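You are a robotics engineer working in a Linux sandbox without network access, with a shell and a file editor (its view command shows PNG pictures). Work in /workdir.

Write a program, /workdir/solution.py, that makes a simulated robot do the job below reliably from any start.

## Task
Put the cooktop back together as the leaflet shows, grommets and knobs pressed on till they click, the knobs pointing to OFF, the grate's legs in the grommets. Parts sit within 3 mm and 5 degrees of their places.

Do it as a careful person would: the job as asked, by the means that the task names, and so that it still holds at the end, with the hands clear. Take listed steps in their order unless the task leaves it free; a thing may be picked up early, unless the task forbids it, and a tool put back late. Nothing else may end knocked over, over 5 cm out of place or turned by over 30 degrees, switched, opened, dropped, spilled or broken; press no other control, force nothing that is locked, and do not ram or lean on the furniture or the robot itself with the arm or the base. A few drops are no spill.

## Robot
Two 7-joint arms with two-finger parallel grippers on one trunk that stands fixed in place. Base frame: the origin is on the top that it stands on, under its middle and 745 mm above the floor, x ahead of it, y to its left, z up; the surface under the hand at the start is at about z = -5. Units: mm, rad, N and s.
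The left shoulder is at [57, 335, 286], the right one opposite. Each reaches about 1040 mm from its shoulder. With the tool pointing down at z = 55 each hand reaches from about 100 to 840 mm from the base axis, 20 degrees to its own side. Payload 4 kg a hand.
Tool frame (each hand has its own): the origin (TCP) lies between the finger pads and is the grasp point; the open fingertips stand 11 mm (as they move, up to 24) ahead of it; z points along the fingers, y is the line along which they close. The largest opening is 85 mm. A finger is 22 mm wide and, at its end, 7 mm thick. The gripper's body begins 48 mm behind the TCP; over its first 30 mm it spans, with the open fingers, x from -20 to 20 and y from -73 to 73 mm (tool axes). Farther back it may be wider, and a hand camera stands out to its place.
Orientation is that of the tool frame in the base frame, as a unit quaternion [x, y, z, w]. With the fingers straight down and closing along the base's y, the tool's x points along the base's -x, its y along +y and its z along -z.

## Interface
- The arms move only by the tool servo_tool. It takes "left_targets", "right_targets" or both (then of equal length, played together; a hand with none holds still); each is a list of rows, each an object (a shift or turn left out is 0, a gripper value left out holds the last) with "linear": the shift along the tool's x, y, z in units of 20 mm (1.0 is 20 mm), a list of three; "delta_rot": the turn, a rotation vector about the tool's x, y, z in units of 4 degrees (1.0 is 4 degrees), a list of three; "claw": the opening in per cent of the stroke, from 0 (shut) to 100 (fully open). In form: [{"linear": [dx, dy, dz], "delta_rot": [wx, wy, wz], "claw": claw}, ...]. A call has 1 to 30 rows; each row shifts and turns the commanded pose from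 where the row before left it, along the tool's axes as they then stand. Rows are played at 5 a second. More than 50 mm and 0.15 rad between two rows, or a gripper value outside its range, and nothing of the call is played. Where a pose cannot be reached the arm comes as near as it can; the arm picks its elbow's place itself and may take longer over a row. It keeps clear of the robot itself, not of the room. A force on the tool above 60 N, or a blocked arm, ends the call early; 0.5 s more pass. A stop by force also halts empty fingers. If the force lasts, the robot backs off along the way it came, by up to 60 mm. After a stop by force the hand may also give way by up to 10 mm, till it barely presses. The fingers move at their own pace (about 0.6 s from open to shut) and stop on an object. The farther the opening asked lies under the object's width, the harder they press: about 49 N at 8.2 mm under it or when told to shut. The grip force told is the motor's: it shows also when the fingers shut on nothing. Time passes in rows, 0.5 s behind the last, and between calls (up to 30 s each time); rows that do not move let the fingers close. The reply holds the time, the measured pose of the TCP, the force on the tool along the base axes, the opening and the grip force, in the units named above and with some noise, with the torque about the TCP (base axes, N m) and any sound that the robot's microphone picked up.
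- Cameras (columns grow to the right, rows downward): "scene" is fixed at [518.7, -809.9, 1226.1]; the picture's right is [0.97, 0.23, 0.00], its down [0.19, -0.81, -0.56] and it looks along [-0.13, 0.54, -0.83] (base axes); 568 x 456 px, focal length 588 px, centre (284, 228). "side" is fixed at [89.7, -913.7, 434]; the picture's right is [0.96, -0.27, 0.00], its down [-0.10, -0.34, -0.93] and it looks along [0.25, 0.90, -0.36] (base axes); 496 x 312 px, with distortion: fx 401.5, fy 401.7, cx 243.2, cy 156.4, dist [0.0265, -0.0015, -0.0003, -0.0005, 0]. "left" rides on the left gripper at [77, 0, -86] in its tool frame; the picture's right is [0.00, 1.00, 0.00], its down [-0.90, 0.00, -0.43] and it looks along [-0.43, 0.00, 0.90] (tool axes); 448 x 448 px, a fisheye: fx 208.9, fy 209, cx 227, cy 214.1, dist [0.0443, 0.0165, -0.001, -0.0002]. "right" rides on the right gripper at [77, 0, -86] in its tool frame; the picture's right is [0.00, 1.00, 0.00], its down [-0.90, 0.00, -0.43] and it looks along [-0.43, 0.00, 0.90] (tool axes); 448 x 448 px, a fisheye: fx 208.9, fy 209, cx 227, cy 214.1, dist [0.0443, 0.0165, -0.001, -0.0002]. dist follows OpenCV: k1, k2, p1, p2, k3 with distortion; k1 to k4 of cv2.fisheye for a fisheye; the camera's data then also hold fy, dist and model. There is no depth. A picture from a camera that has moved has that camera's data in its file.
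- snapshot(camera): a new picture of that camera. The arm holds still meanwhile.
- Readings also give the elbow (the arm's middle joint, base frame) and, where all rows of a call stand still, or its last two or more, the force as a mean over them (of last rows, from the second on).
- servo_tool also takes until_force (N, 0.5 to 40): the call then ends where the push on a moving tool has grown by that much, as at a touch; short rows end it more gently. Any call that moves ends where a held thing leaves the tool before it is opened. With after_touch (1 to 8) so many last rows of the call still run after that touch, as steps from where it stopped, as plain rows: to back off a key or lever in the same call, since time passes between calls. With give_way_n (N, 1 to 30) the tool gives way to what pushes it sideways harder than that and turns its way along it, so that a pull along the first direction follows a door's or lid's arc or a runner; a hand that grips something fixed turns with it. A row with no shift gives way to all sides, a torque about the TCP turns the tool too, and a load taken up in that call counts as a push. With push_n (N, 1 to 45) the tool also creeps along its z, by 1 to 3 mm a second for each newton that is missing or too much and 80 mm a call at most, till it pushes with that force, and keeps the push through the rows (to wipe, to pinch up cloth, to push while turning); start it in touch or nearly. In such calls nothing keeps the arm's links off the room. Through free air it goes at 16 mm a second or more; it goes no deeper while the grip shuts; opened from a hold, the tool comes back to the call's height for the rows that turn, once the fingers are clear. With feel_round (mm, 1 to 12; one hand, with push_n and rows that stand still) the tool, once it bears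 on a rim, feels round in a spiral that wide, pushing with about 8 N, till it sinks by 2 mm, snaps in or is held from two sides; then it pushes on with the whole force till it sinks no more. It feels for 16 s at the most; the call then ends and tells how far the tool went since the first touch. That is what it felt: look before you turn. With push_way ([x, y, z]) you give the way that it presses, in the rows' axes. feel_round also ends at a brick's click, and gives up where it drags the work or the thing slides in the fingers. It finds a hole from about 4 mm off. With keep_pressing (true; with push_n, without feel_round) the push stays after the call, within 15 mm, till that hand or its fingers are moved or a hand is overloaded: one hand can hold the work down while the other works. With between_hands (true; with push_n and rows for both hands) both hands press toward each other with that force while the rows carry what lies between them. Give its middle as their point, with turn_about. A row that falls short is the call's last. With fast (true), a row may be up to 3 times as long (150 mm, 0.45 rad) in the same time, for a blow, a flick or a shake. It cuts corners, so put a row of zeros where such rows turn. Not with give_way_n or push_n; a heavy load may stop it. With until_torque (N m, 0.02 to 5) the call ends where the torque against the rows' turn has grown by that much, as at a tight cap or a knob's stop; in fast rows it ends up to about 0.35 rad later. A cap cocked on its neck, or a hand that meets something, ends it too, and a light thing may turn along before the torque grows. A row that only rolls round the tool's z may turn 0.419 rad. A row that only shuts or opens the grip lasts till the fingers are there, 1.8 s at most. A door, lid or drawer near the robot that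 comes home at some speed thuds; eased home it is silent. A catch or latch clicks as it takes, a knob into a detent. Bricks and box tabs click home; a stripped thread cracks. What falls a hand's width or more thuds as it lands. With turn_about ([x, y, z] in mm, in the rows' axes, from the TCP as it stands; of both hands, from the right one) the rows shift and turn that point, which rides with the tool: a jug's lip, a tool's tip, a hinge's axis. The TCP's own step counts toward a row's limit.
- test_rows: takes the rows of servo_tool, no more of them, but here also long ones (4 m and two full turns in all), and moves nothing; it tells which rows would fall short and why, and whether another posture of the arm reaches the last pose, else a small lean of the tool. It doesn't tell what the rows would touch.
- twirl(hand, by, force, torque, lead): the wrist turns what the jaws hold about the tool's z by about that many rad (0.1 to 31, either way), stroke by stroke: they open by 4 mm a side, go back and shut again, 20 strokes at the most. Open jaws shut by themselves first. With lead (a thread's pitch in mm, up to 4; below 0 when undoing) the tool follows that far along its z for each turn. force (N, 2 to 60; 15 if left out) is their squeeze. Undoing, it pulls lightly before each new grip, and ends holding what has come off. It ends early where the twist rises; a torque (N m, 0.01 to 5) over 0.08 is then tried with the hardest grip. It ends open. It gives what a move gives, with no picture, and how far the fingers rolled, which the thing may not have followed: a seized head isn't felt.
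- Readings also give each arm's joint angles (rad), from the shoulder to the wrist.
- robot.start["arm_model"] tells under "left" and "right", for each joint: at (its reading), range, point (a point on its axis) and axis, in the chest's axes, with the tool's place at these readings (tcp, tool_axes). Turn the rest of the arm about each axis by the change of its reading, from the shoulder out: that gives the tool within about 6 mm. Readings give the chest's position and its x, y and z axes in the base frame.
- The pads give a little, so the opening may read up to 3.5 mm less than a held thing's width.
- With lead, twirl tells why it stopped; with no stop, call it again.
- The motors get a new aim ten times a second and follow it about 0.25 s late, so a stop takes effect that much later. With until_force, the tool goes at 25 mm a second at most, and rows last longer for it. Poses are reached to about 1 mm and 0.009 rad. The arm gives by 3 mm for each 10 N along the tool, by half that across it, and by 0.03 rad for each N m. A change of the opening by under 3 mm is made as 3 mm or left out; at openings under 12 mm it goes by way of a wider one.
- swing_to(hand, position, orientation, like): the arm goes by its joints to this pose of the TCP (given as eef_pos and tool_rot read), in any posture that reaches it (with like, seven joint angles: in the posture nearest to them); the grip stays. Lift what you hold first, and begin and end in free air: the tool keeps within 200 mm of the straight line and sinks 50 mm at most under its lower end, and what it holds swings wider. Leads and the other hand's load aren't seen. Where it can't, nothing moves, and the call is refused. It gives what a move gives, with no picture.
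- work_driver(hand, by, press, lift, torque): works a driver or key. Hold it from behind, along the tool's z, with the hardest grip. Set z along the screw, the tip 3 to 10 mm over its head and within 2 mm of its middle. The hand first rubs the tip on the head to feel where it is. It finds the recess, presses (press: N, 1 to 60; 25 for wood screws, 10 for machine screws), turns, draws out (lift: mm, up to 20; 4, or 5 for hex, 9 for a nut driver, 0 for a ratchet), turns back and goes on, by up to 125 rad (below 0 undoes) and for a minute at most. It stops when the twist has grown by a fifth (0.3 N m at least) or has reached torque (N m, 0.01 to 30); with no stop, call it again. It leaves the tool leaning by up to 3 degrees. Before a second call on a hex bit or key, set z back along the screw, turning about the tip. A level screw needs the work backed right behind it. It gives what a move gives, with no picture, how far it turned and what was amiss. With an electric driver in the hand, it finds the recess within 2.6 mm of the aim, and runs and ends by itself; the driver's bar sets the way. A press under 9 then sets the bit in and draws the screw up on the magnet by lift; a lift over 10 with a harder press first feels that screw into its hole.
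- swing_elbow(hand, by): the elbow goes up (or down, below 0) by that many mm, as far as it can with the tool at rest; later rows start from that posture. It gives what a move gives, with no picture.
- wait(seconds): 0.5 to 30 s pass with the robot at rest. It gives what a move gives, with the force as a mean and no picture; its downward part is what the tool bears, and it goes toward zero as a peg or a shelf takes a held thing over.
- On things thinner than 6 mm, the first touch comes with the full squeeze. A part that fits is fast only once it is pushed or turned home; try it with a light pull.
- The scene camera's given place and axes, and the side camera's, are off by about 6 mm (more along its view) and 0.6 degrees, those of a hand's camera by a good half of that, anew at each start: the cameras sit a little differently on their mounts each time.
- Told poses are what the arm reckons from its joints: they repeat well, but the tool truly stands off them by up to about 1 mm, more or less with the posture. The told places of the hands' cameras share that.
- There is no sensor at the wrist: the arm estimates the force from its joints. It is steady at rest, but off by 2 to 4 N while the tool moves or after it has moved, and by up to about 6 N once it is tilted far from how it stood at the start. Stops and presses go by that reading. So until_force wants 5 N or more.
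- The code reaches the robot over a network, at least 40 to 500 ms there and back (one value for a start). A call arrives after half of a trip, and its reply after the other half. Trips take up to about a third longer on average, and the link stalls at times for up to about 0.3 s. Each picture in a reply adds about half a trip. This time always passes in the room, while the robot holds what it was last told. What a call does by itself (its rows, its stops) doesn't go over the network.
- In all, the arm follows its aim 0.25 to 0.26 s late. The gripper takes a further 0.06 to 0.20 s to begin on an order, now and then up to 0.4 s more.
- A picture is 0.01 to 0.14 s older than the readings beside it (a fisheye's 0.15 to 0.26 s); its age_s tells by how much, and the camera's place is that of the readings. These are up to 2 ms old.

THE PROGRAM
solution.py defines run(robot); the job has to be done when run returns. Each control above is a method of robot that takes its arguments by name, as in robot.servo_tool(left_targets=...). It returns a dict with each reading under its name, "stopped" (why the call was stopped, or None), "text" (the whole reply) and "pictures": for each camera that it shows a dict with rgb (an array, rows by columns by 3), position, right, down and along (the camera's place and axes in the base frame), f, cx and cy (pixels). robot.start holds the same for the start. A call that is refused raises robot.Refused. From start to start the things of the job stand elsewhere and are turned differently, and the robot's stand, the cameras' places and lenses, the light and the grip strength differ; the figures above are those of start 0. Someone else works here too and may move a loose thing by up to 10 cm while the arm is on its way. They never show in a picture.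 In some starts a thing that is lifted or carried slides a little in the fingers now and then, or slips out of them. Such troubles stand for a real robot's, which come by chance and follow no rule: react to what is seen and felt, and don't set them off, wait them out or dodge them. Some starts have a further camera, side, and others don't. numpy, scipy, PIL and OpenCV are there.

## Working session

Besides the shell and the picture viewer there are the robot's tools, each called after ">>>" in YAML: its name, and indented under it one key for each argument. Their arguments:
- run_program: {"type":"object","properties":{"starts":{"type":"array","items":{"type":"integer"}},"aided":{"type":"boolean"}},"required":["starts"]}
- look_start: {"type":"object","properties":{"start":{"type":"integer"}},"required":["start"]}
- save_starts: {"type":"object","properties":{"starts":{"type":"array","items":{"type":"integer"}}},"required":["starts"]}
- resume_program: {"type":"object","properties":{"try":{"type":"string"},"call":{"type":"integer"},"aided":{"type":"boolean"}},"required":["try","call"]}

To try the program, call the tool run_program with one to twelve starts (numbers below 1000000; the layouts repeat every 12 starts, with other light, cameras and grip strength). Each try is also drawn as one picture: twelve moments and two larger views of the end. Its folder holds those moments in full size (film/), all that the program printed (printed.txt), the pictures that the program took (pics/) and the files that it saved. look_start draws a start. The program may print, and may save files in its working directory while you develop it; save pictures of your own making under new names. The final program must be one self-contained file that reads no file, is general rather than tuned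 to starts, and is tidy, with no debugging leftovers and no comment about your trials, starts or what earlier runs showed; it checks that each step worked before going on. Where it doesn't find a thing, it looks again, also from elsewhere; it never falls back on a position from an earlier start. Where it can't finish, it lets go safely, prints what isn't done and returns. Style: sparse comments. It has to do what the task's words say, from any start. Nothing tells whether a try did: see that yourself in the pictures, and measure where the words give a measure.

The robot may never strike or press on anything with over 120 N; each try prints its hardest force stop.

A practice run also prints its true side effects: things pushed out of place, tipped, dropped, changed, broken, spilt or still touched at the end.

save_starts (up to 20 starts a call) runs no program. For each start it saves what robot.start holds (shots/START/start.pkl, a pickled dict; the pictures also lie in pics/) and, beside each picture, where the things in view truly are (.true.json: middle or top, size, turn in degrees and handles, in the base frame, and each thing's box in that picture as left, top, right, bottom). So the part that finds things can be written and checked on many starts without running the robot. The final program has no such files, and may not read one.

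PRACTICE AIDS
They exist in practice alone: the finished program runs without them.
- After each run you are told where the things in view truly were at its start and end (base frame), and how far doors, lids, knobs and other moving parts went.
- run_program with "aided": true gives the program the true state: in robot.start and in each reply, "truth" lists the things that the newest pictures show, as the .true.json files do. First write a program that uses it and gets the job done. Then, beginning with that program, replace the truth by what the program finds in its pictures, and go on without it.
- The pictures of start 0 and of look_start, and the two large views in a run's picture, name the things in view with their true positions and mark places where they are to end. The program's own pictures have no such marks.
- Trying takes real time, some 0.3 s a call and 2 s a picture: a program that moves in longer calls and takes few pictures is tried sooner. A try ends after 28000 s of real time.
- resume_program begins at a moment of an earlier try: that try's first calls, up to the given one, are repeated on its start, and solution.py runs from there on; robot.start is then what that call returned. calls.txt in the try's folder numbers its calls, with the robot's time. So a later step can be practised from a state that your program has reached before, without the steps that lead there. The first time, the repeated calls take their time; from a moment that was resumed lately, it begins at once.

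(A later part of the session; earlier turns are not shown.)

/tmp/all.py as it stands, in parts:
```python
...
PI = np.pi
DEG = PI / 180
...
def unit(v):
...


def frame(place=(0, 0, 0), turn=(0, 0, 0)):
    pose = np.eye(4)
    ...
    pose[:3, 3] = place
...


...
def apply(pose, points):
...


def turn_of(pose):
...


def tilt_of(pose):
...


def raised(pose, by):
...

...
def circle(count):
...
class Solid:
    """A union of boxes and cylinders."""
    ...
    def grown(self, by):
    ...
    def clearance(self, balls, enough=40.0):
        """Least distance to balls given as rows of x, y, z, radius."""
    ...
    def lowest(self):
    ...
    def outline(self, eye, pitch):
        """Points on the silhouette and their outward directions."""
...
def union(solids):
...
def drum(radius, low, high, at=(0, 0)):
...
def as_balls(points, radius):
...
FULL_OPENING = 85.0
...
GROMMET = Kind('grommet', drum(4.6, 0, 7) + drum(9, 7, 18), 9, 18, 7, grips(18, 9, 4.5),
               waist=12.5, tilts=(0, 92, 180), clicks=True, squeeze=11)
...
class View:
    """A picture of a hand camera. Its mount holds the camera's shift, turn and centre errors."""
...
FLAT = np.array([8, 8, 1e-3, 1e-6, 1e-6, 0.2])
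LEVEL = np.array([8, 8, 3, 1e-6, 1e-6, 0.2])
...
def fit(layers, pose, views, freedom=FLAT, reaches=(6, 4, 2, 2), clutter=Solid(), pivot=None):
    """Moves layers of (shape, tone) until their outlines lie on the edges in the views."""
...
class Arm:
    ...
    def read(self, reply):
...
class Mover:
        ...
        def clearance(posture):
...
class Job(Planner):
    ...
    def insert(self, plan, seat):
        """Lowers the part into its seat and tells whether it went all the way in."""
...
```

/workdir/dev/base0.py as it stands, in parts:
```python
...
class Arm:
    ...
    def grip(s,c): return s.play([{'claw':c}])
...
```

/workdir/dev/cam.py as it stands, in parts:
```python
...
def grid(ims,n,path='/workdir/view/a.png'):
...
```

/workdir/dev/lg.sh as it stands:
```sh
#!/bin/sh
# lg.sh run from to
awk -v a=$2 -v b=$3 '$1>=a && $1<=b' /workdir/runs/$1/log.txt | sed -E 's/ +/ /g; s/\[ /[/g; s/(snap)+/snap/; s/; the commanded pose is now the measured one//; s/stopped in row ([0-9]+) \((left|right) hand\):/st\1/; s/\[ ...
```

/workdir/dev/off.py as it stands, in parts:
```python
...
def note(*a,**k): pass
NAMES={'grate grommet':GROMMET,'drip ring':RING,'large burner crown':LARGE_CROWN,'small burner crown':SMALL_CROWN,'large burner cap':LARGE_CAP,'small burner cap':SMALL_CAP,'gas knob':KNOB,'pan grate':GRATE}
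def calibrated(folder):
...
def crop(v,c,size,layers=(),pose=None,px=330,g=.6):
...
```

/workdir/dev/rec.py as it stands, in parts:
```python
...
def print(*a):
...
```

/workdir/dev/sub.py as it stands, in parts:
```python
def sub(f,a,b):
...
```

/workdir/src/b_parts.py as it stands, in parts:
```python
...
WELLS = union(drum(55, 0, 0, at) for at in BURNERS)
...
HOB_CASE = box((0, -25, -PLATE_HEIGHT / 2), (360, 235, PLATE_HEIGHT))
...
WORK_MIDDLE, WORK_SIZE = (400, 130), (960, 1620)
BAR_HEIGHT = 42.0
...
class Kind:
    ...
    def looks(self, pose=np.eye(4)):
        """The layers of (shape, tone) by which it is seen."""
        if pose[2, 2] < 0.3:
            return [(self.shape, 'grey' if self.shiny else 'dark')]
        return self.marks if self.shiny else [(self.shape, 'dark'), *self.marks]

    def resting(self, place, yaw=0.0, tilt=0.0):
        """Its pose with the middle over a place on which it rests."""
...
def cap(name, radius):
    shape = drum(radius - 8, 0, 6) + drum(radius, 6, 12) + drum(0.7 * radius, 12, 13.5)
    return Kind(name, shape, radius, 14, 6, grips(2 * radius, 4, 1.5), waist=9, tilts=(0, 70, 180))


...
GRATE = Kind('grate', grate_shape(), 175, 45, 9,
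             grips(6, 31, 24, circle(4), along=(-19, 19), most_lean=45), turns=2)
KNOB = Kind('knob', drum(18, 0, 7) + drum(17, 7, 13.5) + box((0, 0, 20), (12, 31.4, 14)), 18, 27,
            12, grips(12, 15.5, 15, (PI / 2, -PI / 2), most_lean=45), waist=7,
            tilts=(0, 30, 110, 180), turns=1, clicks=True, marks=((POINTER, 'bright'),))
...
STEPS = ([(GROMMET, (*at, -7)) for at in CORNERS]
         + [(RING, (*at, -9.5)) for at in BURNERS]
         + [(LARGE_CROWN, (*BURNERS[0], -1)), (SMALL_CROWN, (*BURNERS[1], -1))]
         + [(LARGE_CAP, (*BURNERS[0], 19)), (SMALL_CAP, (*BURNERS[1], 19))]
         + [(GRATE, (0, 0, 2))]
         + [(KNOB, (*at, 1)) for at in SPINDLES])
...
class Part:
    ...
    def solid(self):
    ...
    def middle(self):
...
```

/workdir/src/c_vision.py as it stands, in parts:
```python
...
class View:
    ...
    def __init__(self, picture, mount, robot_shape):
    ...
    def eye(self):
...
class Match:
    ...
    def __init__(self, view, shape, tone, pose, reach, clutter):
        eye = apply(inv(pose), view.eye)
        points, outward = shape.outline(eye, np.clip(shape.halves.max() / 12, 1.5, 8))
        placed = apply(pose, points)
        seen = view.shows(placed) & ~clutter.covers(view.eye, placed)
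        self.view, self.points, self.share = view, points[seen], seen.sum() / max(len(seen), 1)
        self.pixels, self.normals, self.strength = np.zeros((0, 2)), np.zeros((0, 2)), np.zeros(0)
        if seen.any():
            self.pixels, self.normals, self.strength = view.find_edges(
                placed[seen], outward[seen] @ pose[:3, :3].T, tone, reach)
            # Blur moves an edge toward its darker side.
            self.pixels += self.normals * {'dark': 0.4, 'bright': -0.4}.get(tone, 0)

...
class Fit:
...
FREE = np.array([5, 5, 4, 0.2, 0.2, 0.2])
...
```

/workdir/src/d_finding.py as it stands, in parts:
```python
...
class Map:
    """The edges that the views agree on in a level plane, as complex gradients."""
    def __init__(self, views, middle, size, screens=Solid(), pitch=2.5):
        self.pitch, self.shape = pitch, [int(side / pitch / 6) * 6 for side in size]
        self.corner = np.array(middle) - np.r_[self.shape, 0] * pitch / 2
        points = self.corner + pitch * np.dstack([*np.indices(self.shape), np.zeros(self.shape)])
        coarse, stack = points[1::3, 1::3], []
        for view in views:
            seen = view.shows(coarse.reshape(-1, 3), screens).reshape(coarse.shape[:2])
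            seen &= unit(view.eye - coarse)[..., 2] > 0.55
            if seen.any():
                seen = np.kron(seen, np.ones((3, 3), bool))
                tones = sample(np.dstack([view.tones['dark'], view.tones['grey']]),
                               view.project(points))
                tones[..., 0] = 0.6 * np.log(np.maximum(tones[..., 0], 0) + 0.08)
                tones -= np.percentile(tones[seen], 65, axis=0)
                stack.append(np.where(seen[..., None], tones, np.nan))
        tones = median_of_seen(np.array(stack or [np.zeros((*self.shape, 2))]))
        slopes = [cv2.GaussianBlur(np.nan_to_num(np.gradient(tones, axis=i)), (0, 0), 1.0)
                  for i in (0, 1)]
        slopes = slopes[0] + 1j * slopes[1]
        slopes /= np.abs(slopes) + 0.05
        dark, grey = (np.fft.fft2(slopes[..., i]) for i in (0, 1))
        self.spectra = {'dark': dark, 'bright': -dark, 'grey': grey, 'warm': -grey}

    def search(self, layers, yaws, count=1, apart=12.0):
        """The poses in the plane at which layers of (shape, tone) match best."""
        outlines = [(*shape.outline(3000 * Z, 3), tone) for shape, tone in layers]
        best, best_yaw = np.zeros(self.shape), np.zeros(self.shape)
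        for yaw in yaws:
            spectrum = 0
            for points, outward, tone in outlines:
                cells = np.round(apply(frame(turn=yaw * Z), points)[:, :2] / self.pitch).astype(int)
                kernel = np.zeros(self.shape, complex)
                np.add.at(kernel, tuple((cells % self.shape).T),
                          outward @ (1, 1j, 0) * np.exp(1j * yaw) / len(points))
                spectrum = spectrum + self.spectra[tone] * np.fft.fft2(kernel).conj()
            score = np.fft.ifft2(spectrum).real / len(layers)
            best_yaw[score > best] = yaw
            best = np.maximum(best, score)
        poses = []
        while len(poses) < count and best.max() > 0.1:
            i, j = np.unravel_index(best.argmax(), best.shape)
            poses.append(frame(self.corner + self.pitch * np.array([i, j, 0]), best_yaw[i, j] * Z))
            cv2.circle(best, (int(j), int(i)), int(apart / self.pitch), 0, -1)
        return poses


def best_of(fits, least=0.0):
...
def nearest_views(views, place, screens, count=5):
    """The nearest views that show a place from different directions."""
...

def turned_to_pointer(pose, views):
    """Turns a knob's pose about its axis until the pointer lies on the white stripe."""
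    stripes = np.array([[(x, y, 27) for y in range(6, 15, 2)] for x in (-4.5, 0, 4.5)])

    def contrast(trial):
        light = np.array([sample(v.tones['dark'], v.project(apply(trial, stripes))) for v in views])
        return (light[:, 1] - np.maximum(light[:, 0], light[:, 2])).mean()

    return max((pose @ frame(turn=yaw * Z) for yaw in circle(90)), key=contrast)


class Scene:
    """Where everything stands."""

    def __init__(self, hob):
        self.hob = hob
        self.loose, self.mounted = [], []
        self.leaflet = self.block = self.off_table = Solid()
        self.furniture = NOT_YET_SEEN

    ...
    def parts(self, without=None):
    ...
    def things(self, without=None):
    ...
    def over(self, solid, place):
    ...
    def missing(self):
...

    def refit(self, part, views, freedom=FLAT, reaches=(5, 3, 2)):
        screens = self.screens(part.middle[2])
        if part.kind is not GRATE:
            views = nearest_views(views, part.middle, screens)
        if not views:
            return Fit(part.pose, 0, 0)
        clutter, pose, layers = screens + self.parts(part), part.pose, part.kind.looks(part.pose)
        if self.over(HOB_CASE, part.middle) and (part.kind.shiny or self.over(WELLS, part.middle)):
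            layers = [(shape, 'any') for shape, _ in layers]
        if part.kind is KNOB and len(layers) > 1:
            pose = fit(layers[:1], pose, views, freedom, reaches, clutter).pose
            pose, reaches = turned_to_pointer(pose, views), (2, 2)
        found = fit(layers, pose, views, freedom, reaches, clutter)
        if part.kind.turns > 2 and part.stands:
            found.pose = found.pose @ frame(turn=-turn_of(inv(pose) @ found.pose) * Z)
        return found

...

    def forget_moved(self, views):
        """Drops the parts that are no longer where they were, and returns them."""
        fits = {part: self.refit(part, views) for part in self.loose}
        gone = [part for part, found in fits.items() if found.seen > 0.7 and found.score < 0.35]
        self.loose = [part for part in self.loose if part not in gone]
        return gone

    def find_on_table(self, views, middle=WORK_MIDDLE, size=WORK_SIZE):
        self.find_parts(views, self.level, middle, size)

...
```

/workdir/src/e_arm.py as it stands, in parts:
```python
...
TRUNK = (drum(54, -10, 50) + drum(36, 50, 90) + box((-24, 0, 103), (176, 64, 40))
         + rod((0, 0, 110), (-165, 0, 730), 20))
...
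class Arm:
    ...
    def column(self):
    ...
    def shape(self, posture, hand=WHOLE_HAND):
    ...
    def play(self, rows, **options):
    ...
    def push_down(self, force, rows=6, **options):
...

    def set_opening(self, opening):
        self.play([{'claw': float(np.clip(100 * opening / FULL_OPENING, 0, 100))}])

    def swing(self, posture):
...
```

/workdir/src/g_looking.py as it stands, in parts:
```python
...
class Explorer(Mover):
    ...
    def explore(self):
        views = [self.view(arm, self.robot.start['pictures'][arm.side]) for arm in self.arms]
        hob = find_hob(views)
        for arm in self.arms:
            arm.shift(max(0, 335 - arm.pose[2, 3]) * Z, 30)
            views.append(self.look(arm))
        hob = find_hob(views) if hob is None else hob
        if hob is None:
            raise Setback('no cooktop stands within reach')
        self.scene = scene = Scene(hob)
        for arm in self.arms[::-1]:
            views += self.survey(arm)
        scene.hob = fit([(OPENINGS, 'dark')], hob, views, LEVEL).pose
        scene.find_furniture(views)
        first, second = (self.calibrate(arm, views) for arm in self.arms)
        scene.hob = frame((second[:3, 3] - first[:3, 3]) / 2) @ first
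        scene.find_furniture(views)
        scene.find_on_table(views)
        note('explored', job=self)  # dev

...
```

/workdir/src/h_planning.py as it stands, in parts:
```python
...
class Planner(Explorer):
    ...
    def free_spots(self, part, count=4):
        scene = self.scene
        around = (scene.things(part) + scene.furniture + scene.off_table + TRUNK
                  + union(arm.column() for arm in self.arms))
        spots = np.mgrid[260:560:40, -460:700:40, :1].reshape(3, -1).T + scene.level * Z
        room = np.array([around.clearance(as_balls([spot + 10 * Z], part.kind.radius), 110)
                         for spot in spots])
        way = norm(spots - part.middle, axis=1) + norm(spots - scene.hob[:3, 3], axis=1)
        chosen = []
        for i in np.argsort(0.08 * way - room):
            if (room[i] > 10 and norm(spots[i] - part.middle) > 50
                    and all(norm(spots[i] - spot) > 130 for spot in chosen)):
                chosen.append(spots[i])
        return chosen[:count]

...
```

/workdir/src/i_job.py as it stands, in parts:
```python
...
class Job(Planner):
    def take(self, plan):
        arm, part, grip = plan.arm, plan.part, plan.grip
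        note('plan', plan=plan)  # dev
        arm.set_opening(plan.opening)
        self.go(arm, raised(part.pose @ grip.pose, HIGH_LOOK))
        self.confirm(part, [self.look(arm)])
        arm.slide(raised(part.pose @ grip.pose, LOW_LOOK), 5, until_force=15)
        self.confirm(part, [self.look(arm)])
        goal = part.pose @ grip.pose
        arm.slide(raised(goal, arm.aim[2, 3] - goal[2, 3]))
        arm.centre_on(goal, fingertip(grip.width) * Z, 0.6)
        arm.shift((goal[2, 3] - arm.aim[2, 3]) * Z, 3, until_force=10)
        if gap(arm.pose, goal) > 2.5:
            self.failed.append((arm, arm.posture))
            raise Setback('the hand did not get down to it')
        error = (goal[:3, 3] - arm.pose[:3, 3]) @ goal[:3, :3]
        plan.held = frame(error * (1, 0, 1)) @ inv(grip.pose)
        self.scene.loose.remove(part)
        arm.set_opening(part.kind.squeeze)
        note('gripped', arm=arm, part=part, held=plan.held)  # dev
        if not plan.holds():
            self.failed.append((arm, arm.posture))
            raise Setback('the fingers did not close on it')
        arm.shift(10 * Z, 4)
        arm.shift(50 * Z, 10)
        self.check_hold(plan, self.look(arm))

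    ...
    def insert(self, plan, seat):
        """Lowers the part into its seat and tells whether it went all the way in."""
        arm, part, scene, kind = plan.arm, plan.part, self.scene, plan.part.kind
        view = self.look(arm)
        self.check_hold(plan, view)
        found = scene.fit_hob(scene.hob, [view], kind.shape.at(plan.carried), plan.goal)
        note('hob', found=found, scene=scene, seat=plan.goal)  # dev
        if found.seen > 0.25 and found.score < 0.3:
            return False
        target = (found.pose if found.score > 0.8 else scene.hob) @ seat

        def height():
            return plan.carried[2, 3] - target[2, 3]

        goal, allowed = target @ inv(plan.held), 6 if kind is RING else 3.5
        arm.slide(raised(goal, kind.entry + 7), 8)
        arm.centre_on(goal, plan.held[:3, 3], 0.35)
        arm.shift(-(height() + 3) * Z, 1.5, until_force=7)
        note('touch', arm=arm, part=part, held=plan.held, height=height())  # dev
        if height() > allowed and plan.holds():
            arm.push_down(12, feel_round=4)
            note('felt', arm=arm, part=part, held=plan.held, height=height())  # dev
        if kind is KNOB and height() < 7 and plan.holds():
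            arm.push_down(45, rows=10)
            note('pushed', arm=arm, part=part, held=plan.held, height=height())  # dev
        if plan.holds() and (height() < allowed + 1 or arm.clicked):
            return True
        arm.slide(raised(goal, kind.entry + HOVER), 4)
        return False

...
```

```bash
cd /workdir && cat > dev/cases.py <<'EOF'
# collects views taken after each loss, with truth
from off import *
import os
def pack(v): return (v.picture,v.mount,v.robot_shape.poses,v.robot_shape.halves,v.robot_shape.rounds)
def unpack(p): return View(p[0],p[1],Solid(*p[2:]))
def load(): return pickle.load(open('/workdir/dev/cases.pkl','rb')) if os.path.exists('/workdir/dev/cases.pkl') else {}
if __name__=='__main__':
    C=load()
    for f in sorted(glob.glob(f'/workdir/runs/{sys.argv[1]}_start*')):
        r=os.path.basename(f);arms,V,hob=calibrated(r);done=0;L=open(f+'/log.txt').read().splitlines();last=-9
        for i,l in enumerate(L):
            w=l.split()
            if '=====' in l: kind=l.split('=====')[1].split('[')[0].strip();m=False
            if w[2]=='mounted' and not m: done+=1;m=True
            if 'INJECTED' in l and w[2]=='>>' or w[2]=='down' or ('left the tool' in l and w[2]=='>>'):
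                n=int(w[0]);vs=[V[k] for k in sorted(V) if k>n][:3]
                C[r,n]=dict(kind=kind,done=done,hob=hob,views=[pack(v) for v in vs],truth=vs[-1].truth)
    pickle.dump(C,open('/workdir/dev/cases.pkl','wb'));print(len(C))
EOF
cd dev; python cases.py 016; cat > /tmp/t.py <<'EOF'
import sys; sys.path.insert(0,'/workdir/dev')
from cases import *
ims=[]
for key,c in load().items():
    K=[k for k in NAMES.values() if k.name==c['kind']][0];vs=[unpack(p) for p in c['views']]
    mid=np.mean([v.eye for v in vs],0)
    t=min([t for t in c['truth'] if NAMES.get(t['name']) is K],key=lambda t:norm(mid[:2]-t['centre'][:2]))
    print(key[0][9:],key[1],K.name,apply(inv(c['hob']),t['centre']).round(),t['tilt'],end='; ')
    if t['tilt']>20 and K is not GROMMET: ims.append([crop(v,np.array(t['centre']),100,px=200) for v in vs]);print('*',end='')
grid([i[k] for k in range(3) for i in ims[:7]],len(ims[:7]))
EOF
python /tmp/t.py
```

```text
32
12 233 drip ring [14. -0.  9.] 0; 12 409 small cap [330. 276. -39.] 0; 12 522 knob [  50. -114.   12.] 0; 13 314 small crown [196.  63. -30.] 27; *13 510 knob [ -61. -157.  -32.] 128; *14 118 grommet [-236. -341.  -36.] 90; 14 272 grommet [-330. -307.  -36.] 56; 14 332 grommet [-332. -316.  -36.] 90; 14 577 grate [  12. -431.  -22.] 0; 15 117 grommet [-44. 108. -35.] 0; 15 145 grommet [-123.  -71.    9.] 90; 15 447 large crown [280. -56. -29.] 34; *15 476 large crown [ 95. -20.  22.] 90; *16 111 grommet [-53.  80.   9.] 0; 16 138 grommet [69. 77.  9.] 0; 16 276 drip ring [ 319. -120.  -35.] 0; 16 362 large crown [-43.  -3.  19.] 35; *19 82 grommet [-307.    8.  -38.] 90; 19 171 grommet [-307.    8.  -38.] 90; 19 244 grommet [446. 222. -38.] 90; 19 277 grommet [445. 223. -38.] 90; 19 352 drip ring [235. 103. -36.] 0; 19 380 drip ring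 [96. 57. 14.] 8; 19 656 knob [  55. -121.   12.] 0; 20 86 grommet [-168.   82.    9.] 0; 20 147 grommet [-264.  -34.  -36.] 0; 20 274 drip ring [-3.  2. 10.] 0; 20 378 small crown [122.   5.  11.] 58; *22 243 drip ring [118.  17.  18.] 9; 22 355 large cap [241.  54. -37.] 180; *22 569 knob [-332.  233.  -31.] 0; 22 570 knob [-332.  233.  -31.] 0; 
```

View /workdir/view/a.png

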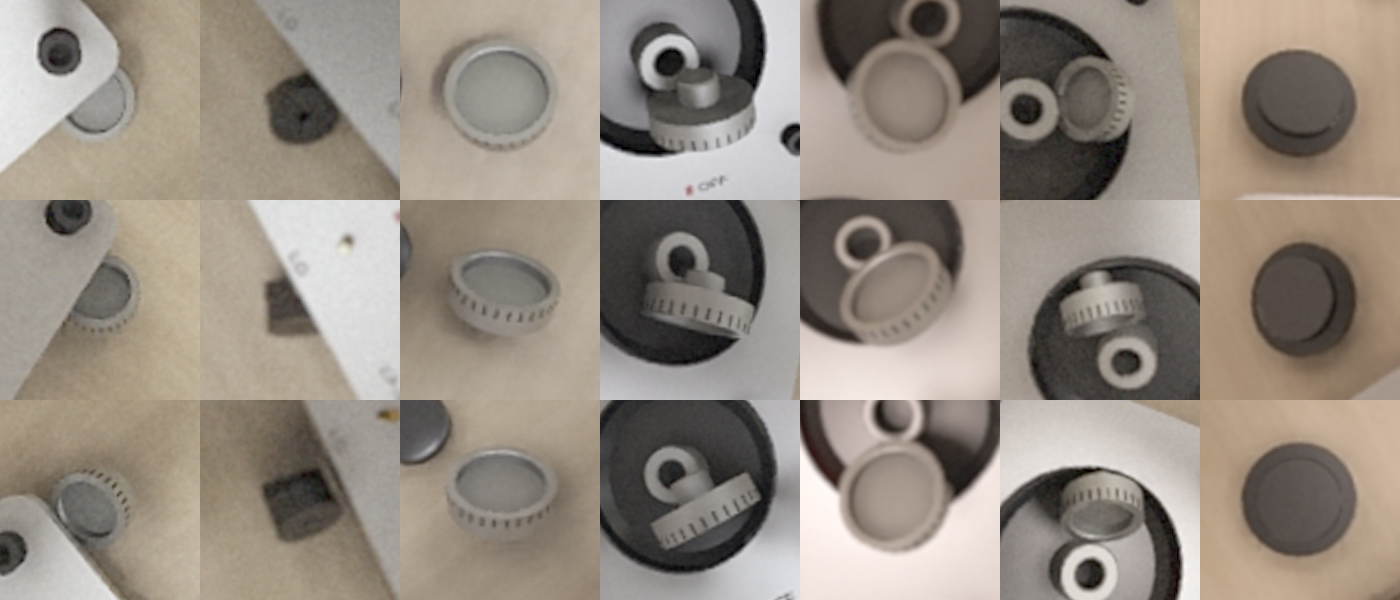

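```bash
cd /workdir && for s in 15 22; do n=$(grep -m1 'passed its limit' runs/016_start$s/log.txt | awk '{print $1}'); dev/lg.sh 016_start$s $((n-9)) $((n+2)) 150 | tail -4; done; grep -B3 -A2 'left the tool' runs/016*/log.txt -h | sed -E 's/ +/ /g' | cut -c1-120; dev/lg.sh 016_start22 356 420 140 | grep -E 'candid|confirm|touch|felt|mounted' | head -7
cat > /tmp/t.py <<'EOF'
import sys; sys.path.insert(0,'/workdir/dev')
from cases import *
D=[]
for k,(pic,m,a,b,c,tool),P in pickle.load(open('/tmp/conf.pkl','rb')):
    if 'cap' in k: D.append((View(pic,m,Solid(a,b,c)),P,29 if 'large' in k else 22))
c=load()['016_start22',355];vs=[unpack(p) for p in c['views']];t=[t for t in c['truth'] if t['name']=='large burner cap'][0]
PU=frame((*t['centre'][:2],c['hob'][2,3]-45+14),PI*X)
def looks(p,r): return [(drum(r-8,0,6)+drum(r+p[0],p[1],p[2])+drum(r*p[3],p[2],p[4]),'dark')]
def ev(p,show=False):
    E=[]
    for v,P,r in D:
        f=fit(looks(p,r),P,[v],FLAT,(2,2));e=(P[:3,3]-f.pose[:3,3]);d=unit((v.eye-P[:3,3])*[1,1,0]);E.append([e@d,f.score])
    u=fit(looks(p,29),PU,vs,FLAT,(2,2))
    if show:
        w=fit(looks(p,29),frame(PU[:3,3]-14*Z),vs,FLAT,(3,2,2));w2=fit(looks(p,29),frame(PU[:3,3]-14*Z),vs,LEVEL,(3,2,2));u2=fit(looks(p,29),PU,vs,LEVEL,(3,2,2))
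        print(p,np.mean(E,0),'down %.2f (dz %.1f) up %.2f uplevel %.2f dz %.1f'%(u.score,u2.pose[2,3]-PU[2,3],w.score,w2.score,w2.pose[2,3]-PU[2,3]+14))
    return np.mean(E,0)[1]+.15*u.score-.05*abs(np.mean(E,0)[0]-.3)
p=np.array([0,6,12,.7,13.5]);b=ev(p,1)
for st in (.8,.4):
    for i in range(5):
        for s in (1,-1):
            while 1:
                q=p.copy();q[i]+=s*st*[.4,1,1,.1,1][i];c=ev(q)
                if c>b+.001: p,b=q,c
                else: break
    ev(p,1)
EOF
OMP_NUM_THREADS=1 python /tmp/t.py
```

```text
 185 359 >> servo_tool None st9 the force on the tool changed by as much as was asked; the commanded pose now lies on the row's line, as far along as 
 185 359 touch w 16.0 g 22.1 F[2.4 0.1 0.8] st9 h 6.9 true[-0.2 -0.9 0.5] tilt 2/0
 186 362 >> servo_tool None st6 the force on the tool passed its limit at 60 N (the readings are from after the stop)
 186 362 felt w 16.3 g 30.1 F[2.1 -0.3 2.6] st6 h 3.6 true[-0.4 -0.2 1.5] tilt 2/0
 169 306 confirm fit 0.99/1.00 [-0.2 0.4 0. ]  true[0.1 -0.4 0.9] tilt 0/0
 172 311 confirm fit 0.94/1.00 [-0.2 -0.5 0. ]  true[0.3 0.1 0.9] tilt 0/0
 175 316 >> servo_tool None st1 the force on the tool passed its limit at 60 N (the readings are from after the stop)
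 175 316 gripped w 14.0 g 10.6 F[-0.6 0.7 0.2] snap st1 true[-0.2 -0.1 -0.2] tilt 0/0
 347 579 gripped w 1.9 g 33.7 F[-1.5 -2.1 3.3] snap true[1.8 0.3 0.4] tilt 0/0
 351 582 held w 1.9 g 33.5 F[ 0.3 -2.2 -0.7] snap true[ 1.5 -0.1 0.8] tilt 0/0
 351 582 sag w 1.9 g 33.5 F[ 0.3 -2.2 -0.7] snap fit 0.87/0.58 [ 1.3 -0.4 -0. ] [-0. 0.1 -0.5] true[ 1.5 -0.1 0.8] tilt 
 352 585 >> swing_to None stopped (right hand): the held thing left the tool; the commanded pose is now the measured one
 352 585 recover w 0.0 g 32.0 F[-2.2 0. 0.2] snap stopped (right hand): the held place=[430.9 -99.8 106.8]
 364 599 candidate drip ring [444.2 -79. 5. ] tilt 0 0.91 TAKEN
 364 599 candidate small crown [360.8 -48.7 9.7] tilt 41 0.77 TAKEN
 364 599 !! Setback with the drip ring: the right arm stopped on its way: stopped (right hand): the held thing left the 
 364 599 ===== drip ring [444.2 -79. 5. ] right yaw -60 lean -0 -> yaw -51 lean -0 open 18.5 cost 0.5
 368 605 confirm fit 0.90/0.83 [0.2 0.1 0. ] [ 0. 0. -0.] true[-0.4 -0.1 -0. ] tilt 0/0
 367 607 candidate large cap [420.2 -220.1 3. ] tilt 0 0.90 TAKEN
 371 612 confirm fit 0.99/1.00 [0.1 -0.2 0. ]  true[-0.3 0.3 4. ] tilt 180/0
 374 616 confirm fit 0.98/1.00 [0. 0.1 0. ]  true[-0.3 0.3 4. ] tilt 180/0
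 387 636 touch w 57.7 g 40.4 F[-0.4 2.3 -0.6] stopped in row 10 (right hand) h 4.2 true[0.7 0.4 -2.6] tilt 180/0
 388 653 felt w 57.7 g 40.7 F[2.2 2.6 4.7] h 3.3 true[0.7 0.2 -3.5] tilt 180/0
 393 659 mounted fit 0.26/1.00 [0.1 0.1 0. ] [0. -0. -1.6] true[-0.3 -1.5 6.9] tilt 180/0
 402 672 mounted fit 0.30/3.00 [-1.2 -0.3 0. ] [-0. -0. 0.3] true[-0.3 -1.5 6.9] tilt 180/0
[ 0.   6.  12.   0.7 13.5] [0.2  0.87] down 0.95 (dz 0.8) up 0.78 uplevel 0.97 dz -3.2
[ 0.32  6.   12.    0.7  13.5 ] [0.27 0.91] down 0.99 (dz 0.3) up 0.75 uplevel 0.99 dz -3.7
[ 0.32  6.   12.    0.7  13.5 ] [0.27 0.91] down 0.99 (dz 0.3) up 0.75 uplevel 0.99 dz -3.7
```

```bash
cd /workdir && cat > solution.py <<'EOF'
import numpy as np, collections
def run(robot):
    s='left' if robot.start['left_eef_pos'][2]<100 else 'right'
    rng=np.random.default_rng(1);C=collections.Counter();W=collections.defaultdict(list)
    def go(tag,rows):
        r=robot.servo_tool(**{s+'_targets':rows})
        if r['stopped']: C[tag,r['stopped'].split('):')[1][:52]]+=1
        return r
    r=go('first',[{'claw':11/.85}]); print(r['text'][:300]); go('o',[{'claw':34/.85}])
    for i in range(30):
        for name,seq in (('11',[11]),('12.5',[12.5]),('slow11',[23,19.5,16,11]),('8',[8])):
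            d=np.array([0,rng.uniform(-1,1),0])/20
            go('m',[{'linear':d.tolist()}])
            r=go(name,[{'claw':w/.85} for w in seq]);W[name].append((r[s+'_gripper_width'],r[s+'_finger_force']))
            go('open'+name,[{'claw':34/.85},{'linear':(-d).tolist()}])
    print(C)
    for k,v in W.items(): print(k,np.percentile(v,[0,50,100],axis=0).T.tolist())
EOF
```

```text
(no output)
```

>>> resume_program:
  try: "016_start22"
  call: 174

```text
start 22: the program ran to its end; ended at 778 s after 362 calls; force stops 1, the hardest at 60 N; side effects: none; picture: runs/017_start22/film.png
truly, at the start (base frame, mm): cooktop middle [330.0, 17.0, 29.0], turned -87.0 degrees; drip ring middle [222.0, -411.0, 10.0], turned -140.0 degrees; large burner crown middle [114.0, -156.0, 13.0], turned 10.0 degrees; large burner cap middle [405.0, -205.0, 7.0], turned -85.0 degrees; drip ring middle [497.0, -431.0, 10.0], turned 53.0 degrees; small burner crown middle [567.0, -252.0, 13.0], turned 52.0 degrees; small burner cap middle [372.0, -324.0, 7.0], turned -152.0 degrees; pan grate middle [321.0, 491.0, 22.0], turned 82.0 degrees; gas knob middle [606.0, 295.0, 13.0], turned -58.0 degrees; gas knob middle [148.0, 15.0, 13.0], turned 18.0 degrees; grate grommet middle [273.0, 286.0, 9.0], turned 53.0 degrees; grate grommet middle [480.0, 99.0, 9.0], turned 143.0 degrees; grate grommet middle [278.0, 235.0, 9.0], turned -68.0 degrees; grate grommet middle [531.0, 319.0, 9.0], turned 142.0 degrees; leaflet middle [614.0, 23.0, 132.0], turned -86.0 degrees; grommet block middle [424.0, 260.0, 6.0], turned -87.0 degrees
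truly, at the end (base frame, mm): cooktop middle [330.0, 17.0, 29.0], turned -87.0 degrees; drip ring middle [222.0, -411.0, 10.0], turned -140.0 degrees; large burner crown middle [114.0, -156.0, 13.0], turned 10.0 degrees; large burner cap middle [405.0, -205.0, 7.0], turned -85.0 degrees; drip ring middle [497.0, -431.0, 10.0], turned 53.0 degrees; small burner crown middle [567.0, -252.0, 13.0], turned 52.0 degrees; small burner cap middle [372.0, -324.0, 7.0], turned -152.0 degrees; pan grate middle [321.0, 491.0, 22.0], turned 82.0 degrees; gas knob middle [606.0, 295.0, 13.0], turned -58.0 degrees; gas knob middle [148.0, 15.0, 13.0], turned 18.0 degrees; grate grommet middle [434.0, -133.0, 47.0], turned -50.0 degrees; grate grommet middle [275.0, 170.0, 47.0], turned 160.0 degrees; grate grommet middle [273.0, 231.0, 9.0], turned -68.0 degrees; grate grommet middle [420.0, 176.0, 47.0], turned 115.0 degrees; grommet block middle [424.0, 260.0, 6.0], turned -87.0 degrees; leaflet middle [614.0, 23.0, 132.0], turned -86.0 degrees
clock: 315.6
left_eef_pos: [280.2, 238.3, 32.3]
left_tool_rot: [0.916, 0.381, -0.119, 0.049]
left_ft_force: [-0.6, 0.7, 0.2]
left_mean force: [1.19, -0.96, 2.97]
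left_moment: [-0.07, -0.15, -0.17]
left_gripper_width: 14.0
left_finger_force: 10.7
left_joint angles: [0.049, 0.571, -0.099, 2.405, -0.44
Counter({('first', ' the force on the tool passed its limit at 60 N (the'): 1})
11 [[13.6, 14.0, 14.0], [9.8, 10.6, 11.9]]
12.5 [[14.3, 14.3, 14.7], [6.5, 7.0, 8.1]]
slow11 [[13.3, 13.6, 13.6], [10.6, 11.5, 14.1]]
8 [[12.2, 12.2, 12.9], [18.8, 19.5, 21.0]]
```

```bash
cd /workdir && cat > solution.py <<'EOF'
def run(robot):
    r=robot.servo_tool(left_targets=[{'claw':w/.85} for w in (23,19.5,16,11)]); print(r['stopped'],r['left_gripper_width'],r['left_finger_force'],r['clock'])
EOF
dev/lg.sh 016_start22 160 176 330 | grep -E '===|>>'
```

```text
 161 296 >> servo_tool snap None
 165 300 ===== grommet [278.1 235. 8.1] left yaw -135 lean -15 -> yaw -118 lean -15 open 34 cost 1.1
 175 316 >> servo_tool None st1 the force on the tool passed its limit at 60 N (the readings are from after the stop)
```

>>> resume_program:
  try: "016_start22"
  call: 174

```text
start 22: the program ran to its end; ended at 316 s after 1 calls; force stops 0; side effects: grommet is still touched; picture: runs/018_start22/film.png
truly, at the start (base frame, mm): cooktop middle [330.0, 17.0, 29.0], turned -87.0 degrees; drip ring middle [222.0, -411.0, 10.0], turned -140.0 degrees; large burner crown middle [114.0, -156.0, 13.0], turned 10.0 degrees; large burner cap middle [405.0, -205.0, 7.0], turned -85.0 degrees; drip ring middle [497.0, -431.0, 10.0], turned 53.0 degrees; small burner crown middle [567.0, -252.0, 13.0], turned 52.0 degrees; small burner cap middle [372.0, -324.0, 7.0], turned -152.0 degrees; pan grate middle [321.0, 491.0, 22.0], turned 82.0 degrees; gas knob middle [606.0, 295.0, 13.0], turned -58.0 degrees; gas knob middle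 [148.0, 15.0, 13.0], turned 18.0 degrees; grate grommet middle [273.0, 286.0, 9.0], turned 53.0 degrees; grate grommet middle [480.0, 99.0, 9.0], turned 143.0 degrees; grate grommet middle [278.0, 235.0, 9.0], turned -68.0 degrees; grate grommet middle [531.0, 319.0, 9.0], turned 142.0 degrees; leaflet middle [614.0, 23.0, 132.0], turned -86.0 degrees; grommet block middle [424.0, 260.0, 6.0], turned -87.0 degrees
truly, at the end (base frame, mm): cooktop middle [330.0, 17.0, 29.0], turned -87.0 degrees; drip ring middle [222.0, -411.0, 10.0], turned -140.0 degrees; large burner crown middle [114.0, -156.0, 13.0], turned 10.0 degrees; large burner cap middle [405.0, -205.0, 7.0], turned -85.0 degrees; drip ring middle [497.0, -431.0, 10.0], turned 53.0 degrees; small burner crown middle [567.0, -252.0, 13.0], turned 52.0 degrees; small burner cap middle [372.0, -324.0, 7.0], turned -152.0 degrees; pan grate middle [321.0, 491.0, 22.0], turned 82.0 degrees; gas knob middle [606.0, 295.0, 13.0], turned -58.0 degrees; gas knob middle [148.0, 15.0, 13.0], turned 18.0 degrees; grate grommet middle [434.0, -133.0, 47.0], turned -50.0 degrees; grate grommet middle [275.0, 170.0, 47.0], turned 160.0 degrees; grate grommet middle [279.0, 235.0, 9.0], turned -67.0 degrees; grate grommet middle [420.0, 176.0, 47.0], turned 115.0 degrees; grommet block middle [424.0, 260.0, 6.0], turned -87.0 degrees; leaflet middle [614.0, 23.0, 132.0], turned -86.0 degrees
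None 13.6 12.1 316.3
```

```bash
cd /workdir/dev && python - <<'EOF'
from sub import sub
sub('e_arm.py','''    def set_opening(self, opening):
        self.play([{'claw': float(np.clip(100 * opening / FULL_OPENING, 0, 100))}])
''','''    def set_opening(self, *openings):
        self.play([{'claw': min(100.0, 100 * opening / FULL_OPENING)} for opening in openings])

    def close_on(self, width, squeeze):
        steps = [width + more for more in (5, 1.5, -2)]
        self.set_opening(*(step for step in steps if squeeze + 3.3 < step < self.opening - 3.3), squeeze)
''')
sub('i_job.py','arm.set_opening(part.kind.squeeze)','arm.close_on(grip.width, part.kind.squeeze)')
sub('i_job.py','arm.push_down(12, feel_round=4)','arm.push_down(10, feel_round=4)')
sub('b_parts.py','drum(radius, 6, 12) + drum(0.7','drum(radius + 0.3, 6, 12) + drum(0.7')
sub('b_parts.py','''        if pose[2, 2] < 0.3:
            return [(self.shape, 'grey' if self.shiny else 'dark')]
        return self.marks if self.shiny else [(self.shape, 'dark'), *self.marks]
''','''        if self.shiny and pose[2, 2] > 0.97:
            return self.marks
        return [(self.shape, 'any' if self.shiny else 'dark'), *self.marks]
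''')
sub('c_vision.py','''        self.view, self.points, self.share =''','''        if not shape.halves[:, 2].any():
            seen &= unit(apply(inv(shape.poses[0]), eye))[2] > 0.25
        self.view, self.points, self.share =''')
sub('d_finding.py','''        self.spectra = {'dark': dark, 'bright': -dark, 'grey': grey, 'warm': -grey}
''','''        self.spectra = {'dark': dark, 'bright': -dark, 'grey': grey, 'warm': -grey,
                        'any': np.fft.fft2((slopes ** 2 / (np.abs(slopes) + 1e-6)).sum(-1))}

    def cells(self, offsets):
        return tuple((np.round(offsets[:, :2] / self.pitch).astype(int) % self.shape).T)

    def response(self, points, outward, tone):
        """How well an outline matches, for each cell that its origin may lie on."""
        kernel, directions = np.zeros(self.shape, complex), unit(outward[:, :2]) @ (1, 1j)
        np.add.at(kernel, self.cells(points), directions ** (2 if tone == 'any' else 1))
        return np.fft.ifft2(self.spectra[tone] * np.fft.fft2(kernel).conj()).real / len(points)
''')
sub('d_finding.py','''            spectrum = 0
            for points, outward, tone in outlines:
                cells = np.round(apply(frame(turn=yaw * Z), points)[:, :2] / self.pitch).astype(int)
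                kernel = np.zeros(self.shape, complex)
                np.add.at(kernel, tuple((cells % self.shape).T),
                          outward @ (1, 1j, 0) * np.exp(1j * yaw) / len(points))
                spectrum = spectrum + self.spectra[tone] * np.fft.fft2(kernel).conj()
            score = np.fft.ifft2(spectrum).real / len(layers)
''','''            turn = frame(turn=yaw * Z)
            score = np.mean([self.response(apply(turn, points), apply(turn, outward), tone)
                             for points, outward, tone in outlines], axis=0)
''')
sub('d_finding.py','''def turned_to_pointer(pose, views):''','''def tumbled_poses(kind, tone, views, place, span, screens, count=6):
    """The likeliest poses of a part that lies any way up within a span of a place."""
    def cast(eye, points):
        return eye + (points - eye) * (eye[2] - place[2]) / (eye[2] - points[:, 2:])

    spots = place + np.mgrid[-span:span:1.5, -span:span:1.5, -6:22:2].reshape(3, -1).T
    planes = [Map([view], place, [2 * (span + kind.radius) + 50] * 2, screens, 1.5) for view in views]
    cells = [plane.cells(cast(view.eye, spots) - plane.corner) for view, plane in zip(views, planes)]
    found = []
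    for tilt, spin in itertools.product(np.linspace(0, PI, 10), (0, PI / 2) if kind is KNOB else (0,)):
        for yaw in circle(1 + round(16 * np.sin(tilt))):
            pose = frame(place, yaw * Z) @ frame(turn=tilt * X) @ frame(-kind.height / 2 * Z, spin * Z)
            score = 0
            for view, plane, at in zip(views, planes, cells):
                points, outward = kind.shape.at(pose).outline(view.eye, 3)
                score = score + plane.response(cast(view.eye, points) - place, outward, tone)[at]
            found.append((score.max(), frame(spots[score.argmax()] - place) @ pose))
    return [pose for _, pose in sorted(found, key=lambda f: -f[0])[:count]]


def turned_to_pointer(pose, views):''')
s=open('/workdir/src/d_finding.py').read()
i=s.index('    def refit(self');j=s.index('    def forget_moved')
s=s[:i]+'''    def layers(self, part):
        """On the plate nothing bright stands out, and in a well nothing dark."""
        layers = part.kind.looks(part.pose)
        if self.over(HOB_CASE if part.kind.shiny else WELLS, part.middle):
            return [(shape, 'any') for shape, _ in layers]
        return layers

    def refit(self, part, views, freedom=FLAT, reaches=(5, 3, 2)):
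        screens = self.screens(part.middle[2])
        if part.kind is not GRATE:
            views = nearest_views(views, part.middle, screens)
        if not views:
            return Fit(part.pose, 0, 0)
        clutter, pose, layers = screens, part.pose, self.layers(part)
        if not self.over(HOB_CASE, part.middle):
            clutter += self.parts(part)
        if part.kind is KNOB and pose[2, 2] > 0.8:
            pose = fit(layers[:1], pose, views, freedom, reaches, clutter).pose
            pose, reaches = turned_to_pointer(pose, views), (2, 2)
        found = fit(layers, pose, views, freedom, reaches, clutter)
        if part.kind.turns > 2 and part.stands:
            found.pose = found.pose @ frame(turn=-turn_of(inv(pose) @ found.pose) * Z)
        return found

    def floor_under(self, place):
        if self.over(HOB_CASE, place):
            return np.r_[place[:2], self.hob[2, 3] - 9 * self.over(WELLS, place)]
        return np.r_[place[:2], self.level]

    def unlikeliness(self, part):
        """How much better than usual a part has to fit to be believed in this pose."""
        kind, floor, tilt = part.kind, self.floor_under(part.middle), tilt_of(part.pose) / DEG
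        rise = part.solid.lowest() - floor[2]
        unstable = min(abs(tilt - t) for t in kind.tilts) > 25 or rise > 3
        neighbour = (self.things(part) + self.robot_base).clearance(as_balls([part.middle], 0), 100)
        return (0.04 * (tilt > 0.5) + 0.1 * max(-rise - 1.5, 0) + (neighbour < 1 or rise > 45)
                + unstable * (0.05 if neighbour < kind.radius + 8 else 0.2)
                + 0.05 * sum(norm(part.middle - place) < 15 for place in self.found_empty))

    def settle(self, part, views, span=15):
        """Finds out how a part rests near its present place, and how well that fits."""
        def tried(pose, freedom, reaches=(5, 3, 2)):
            part.pose = pose
            found = self.refit(part, views, freedom, reaches)
            part.pose = found.pose
            return Fit(found.pose, found.trust - self.unlikeliness(part), found.seen)

        kind, floor = part.kind, self.floor_under(part.middle)
        fits = [tried(part.pose, FLAT)]
        if kind.waist:
            fits += [tried(kind.resting(floor, 0, tilt), FLAT) for tilt in (0, 180)]
            part.pose = kind.resting(floor, 0, 180)
            screens = self.screens(part.middle[2])
            near = nearest_views(views, part.middle, screens, 4)
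            if len(near) > 1 and best_of(fits, -np.inf).score < 0.85:
                poses = tumbled_poses(kind, self.layers(part)[0][1], near, part.middle, span, screens)
                fits += [tried(pose, FREE, (3, 2, 2)) for pose in poses]
        for _ in range(2):
            found = tried(best_of(fits, -np.inf).pose, FREE)
            fits.append(Fit(found.pose, found.score - 0.05 * part.stands, found.seen))
        best = best_of(fits, -np.inf)
        part.pose = best.pose
        return best.score

'''+s[j:]
i=s.index('    def find_on_table')
s=s[:i]+'''    def guesses(self, views, kinds, floor, middle, size):
        planes = {}
        for kind, count in kinds.items():
            height = BAR_HEIGHT if kind is GRATE else kind.height if kind.shiny else 12
            if height not in planes:
                planes[height] = Map(views, (*middle[:2], floor + height), size,
                                     self.screens(floor).grown(2)
                                     + self.off_table.at(frame((floor + height - self.level) * Z)))
            yaws = circle(144)[:72] if kind is GRATE else [0]
            for pose in planes[height].search(kind.looks()[:1], yaws, count + 4, 1.2 * kind.radius):
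                yield Part(kind, raised(pose, -height))

    def is_new(self, part):
        return part.kind in self.missing() and all(
            norm(part.middle - other.middle) > 0.7 * (part.kind.radius + other.kind.radius)
            for other in self.loose + [p for p in self.mounted if p.kind is part.kind or p.kind.clicks]
            if GRATE not in (part.kind, other.kind))

    def adopt(self, guesses, views, span=15):
        """Takes the guesses that fit best as the missing parts, the plain cases first."""
        scores = {part: self.refit(part, views).trust for part in guesses}
        for least in (0.8, 0.65, 0.0):
            group = sorted((part for part in scores if scores[part] >= least), key=scores.pop)
            settled = {part: self.settle(part, views, span) for part in group if self.is_new(part)}
            for part in sorted(settled, key=settled.get, reverse=True):
                note('candidate', part=part, score=settled[part], taken=settled[part] > 0.5 and self.is_new(part))  # dev
                if settled[part] > 0.5 and self.is_new(part):
                    self.loose.append(part)

    def find_on_table(self, views, middle=WORK_MIDDLE, size=WORK_SIZE):
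        self.adopt(self.guesses(views, self.missing(), self.level, middle, size), views)

    def find_on_hob(self, views):
        places = apply(self.hob, np.mgrid[-140:141:70, -105:60:78, :1].reshape(3, -1).T)
        self.adopt([*self.guesses(views, self.missing(), self.hob[2, 3], self.hob[:3, 3], (500, 500)),
                    *(Part(kind, frame(place)) for kind in self.missing() if kind.waist
                      for place in places)], views, 45)


'''
open('/workdir/src/d_finding.py','w').write(s)
sub('d_finding.py','''    def __init__(self, hob):
        self.hob = hob
        self.loose, self.mounted = [], []
''','''    def __init__(self, hob, robot_base):
        self.hob, self.robot_base = hob, robot_base
        self.loose, self.mounted, self.found_empty = [], [], []
''')
sub('g_looking.py','Scene(hob)','Scene(hob, TRUNK + union(arm.column() for arm in self.arms))')
sub('h_planning.py','''(scene.things(part) + scene.furniture + scene.off_table + TRUNK
                  + union(arm.column() for arm in self.arms))''','scene.things(part) + scene.furniture + scene.off_table + scene.robot_base')
EOF
sed -i 's/Scene(hob)/Scene(hob,TRUNK+union(a.column() for a in job.arms))/' plan_test.py; cat survey_test.py
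cat > case_test.py <<'EOF'
from cases import *
import off
def one(key):
    c=load()[key];K=[k for k in NAMES.values() if k.name==c['kind']][0];vs=[unpack(p) for p in c['views']]
    mid=np.mean([v.eye for v in vs],0);hob=c['hob']
    sc=Scene(hob,TRUNK+union(drum(56,-10,300,(57,y)) for y in(335,-335)));sc.mounted=[Part(k,hob@frame(p)) for k,p in STEPS[:c['done']]]
    T=[t for t in c['truth'] if t['name'] in NAMES and not any(p.kind is NAMES[t['name']] and norm(p.middle-t['centre'])<5 for p in sc.mounted)]
    t=min([t for t in T if NAMES[t['name']] is K],key=lambda t:norm(mid[:2]-t['centre'][:2]))
    for u in T:
        if u is not t: k=NAMES[u['name']];sc.loose.append(Part(k,k.resting((*u['centre'][:2],sc.level),u['yaw']*DEG)))
    for k in (sc.missing()-Counter([K])).elements(): sc.loose.append(Part(k,frame((3000,0,0))))
    cand=[];off.note=lambda w,**k: cand.append((k['score'],norm(k['part'].middle-t['centre'])));t0=time.time()
    sc.find_on_table(vs,mid,(600,600))
    if norm((mid-hob[:3,3])[:2])<300: sc.find_on_hob(vs)
    p=sc.loose[-1] if not sc.missing() else None
    false=max([s for s,d in cand if d>20],default=0)
    return f"{key[0][9:]}/{key[1]} {K.name} t{t['tilt']} "+(f"-> t{tilt_of(p.pose)/DEG:.0f} e{norm(p.middle-t['centre']):.1f}" if p else 'NONE')+f" s{max([s for s,d in cand if d<20],default=0):.2f} f{false:.2f} {time.time()-t0:.0f}s"
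if __name__=='__main__':
    from multiprocessing import Pool
    keys=[k for k in load() if not sys.argv[1:] or str(k[1]) in sys.argv[1:] or k[0][:3] in sys.argv[1:]]
    print(' | '.join(Pool(2).map(one,keys,1)))
EOF
export OMP_NUM_THREADS=1 OPENBLAS_NUM_THREADS=1; timeout 560 python case_test.py
```

```text
from off import *
import off
cal=pickle.load(open('/tmp/cal.pkl','rb'))
NAMES={'grate grommet':GROMMET,'drip ring':RING,'large burner crown':LARGE_CROWN,'small burner crown':SMALL_CROWN,'large burner cap':LARGE_CAP,'small burner cap':SMALL_CAP,'gas knob':KNOB,'pan grate':GRATE}
def note(w,**k):
    if w=='furniture':
        t=[t for t in T if t['name']=='grommet block'][0]
        print(n,k['corner'][:2,3],'leaf %.2f'%k['leaflet'].score,'block %.2f'%k['block'].score,k['block'].pose[:2,3]-t['centre'][:2]);print('   ',end='')
    else:
        p=k['part'];t=min((t for t in T if NAMES.get(t['name']) is p.kind),key=lambda t:norm(p.middle-t['centre']));d=norm(p.middle-t['centre'])
        if k['taken']: print(f"{p.kind.name[0]+p.kind.name[-2:]}{k['score']*100:.0f}"+(f" ERR {d:.1f} tilt {tilt_of(p.pose)/DEG:.0f}/{t['tilt']}" if d>2.5 or abs(tilt_of(p.pose)/DEG-t['tilt'])>5 else '')+(f"({(turn_of(p.pose)[2]/DEG-t['yaw']+180)%360-180:.0f})" if p.kind is KNOB else ''),end=' ')
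        elif k['score']>.42 and (d>6 or k['free']): print(f"[{p.kind.name}{k['score']*100:.0f}{'F' if k['free'] else ''}]",end=' ')
off.note=note
for n in list(range(11))+[23]:
    arms,first,views=rec(f'010_start{n}')
    T=layouts.truth(n)
    mounts,hob,tb,_=cal[n]
    for s in arms: arms[s].mount[:]=mounts[s]
    V=first+views;t0=time.time()
    sc=Scene(hob);sc.find_furniture(V);sc.find_parts(V,sc.level)
    print([k.name for k in sc.missing()],round(time.time()-t0))
12/233 drip ring t0 -> t0 e0.9 s0.80 f0.14 0s | 12/409 small cap t0 -> t0 e0.7 s0.86 f0.00 0s | 12/522 knob t0 -> t0 e1.1 s0.94 f0.20 6s | 13/314 small crown t27 -> t155 e17.5 s0.66 f0.00 1s | 13/510 knob t128 -> t128 e1.0 s0.90 f0.28 2s | 14/118 grommet t90 -> t170 e3.3 s0.67 f0.19 1s | 14/272 grommet t56 -> t157 e5.7 s0.72 f0.00 0s | 14/332 grommet t90 -> t177 e3.5 s0.66 f0.00 1s | 14/577 grate t0 -> t0 e0.5 s0.90 f0.00 1s | 15/117 grommet t0 -> t0 e0.8 s0.65 f0.62 1s | 15/145 grommet t90 -> t145 e78.9 s0.64 f0.76 8s | 15/447 large crown t34 -> t35 e1.1 s0.72 f0.21 1s | 15/476 large crown t90 NONE s0.25 f0.50 16s | 16/111 grommet t0 -> t0 e0.3 s0.95 f0.37 1s | 16/138 grommet t0 -> t0 e0.7 s0.94 f0.48 1s | 16/276 drip ring t0 -> t0 e0.5 s0.88 f0.00 0s | 16/362 large crown t35 -> t143 e11.2 s0.69 f0.38 14s | 19/82 grommet t90 -> t169 e4.6 s0.69 f0.00 0s | 19/171 grommet t90 -> t156 e5.7 s0.74 f0.00 0s | 19/244 grommet t90 -> t165 e4.6 s0.65 f0.08 1s | 19/277 grommet t90 -> t171 e3.6 s0.66 f0.27 2s | 19/352 drip ring t0 -> t0 e0.6 s0.90 f0.00 0s | 19/380 drip ring t8 -> t7 e0.2 s0.58 f0.22 1s | 19/656 knob t0 -> t0 e1.1 s0.89 f0.49 4s | 20/86 grommet t0 -> t0 e0.8 s0.87 f0.45 1s | 20/147 grommet t0 -> t0 e1.3 s0.94 f0.00 0s | 20/274 drip ring t0 -> t0 e0.3 s0.78 f0.29 1s | 20/378 small crown t58 -> t60 e1.0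 s0.68 f0.47 13s | 22/243 drip ring t9 -> t10 e0.7 s0.57 f0.00 0s | 22/355 large cap t180 -> t180 e1.5 s0.93 f0.00 0s | 22/569 knob t0 -> t0 e0.6 s0.90 f0.00 1s | 22/570 knob t0 -> t0 e0.6 s0.90 f0.00 1s
```

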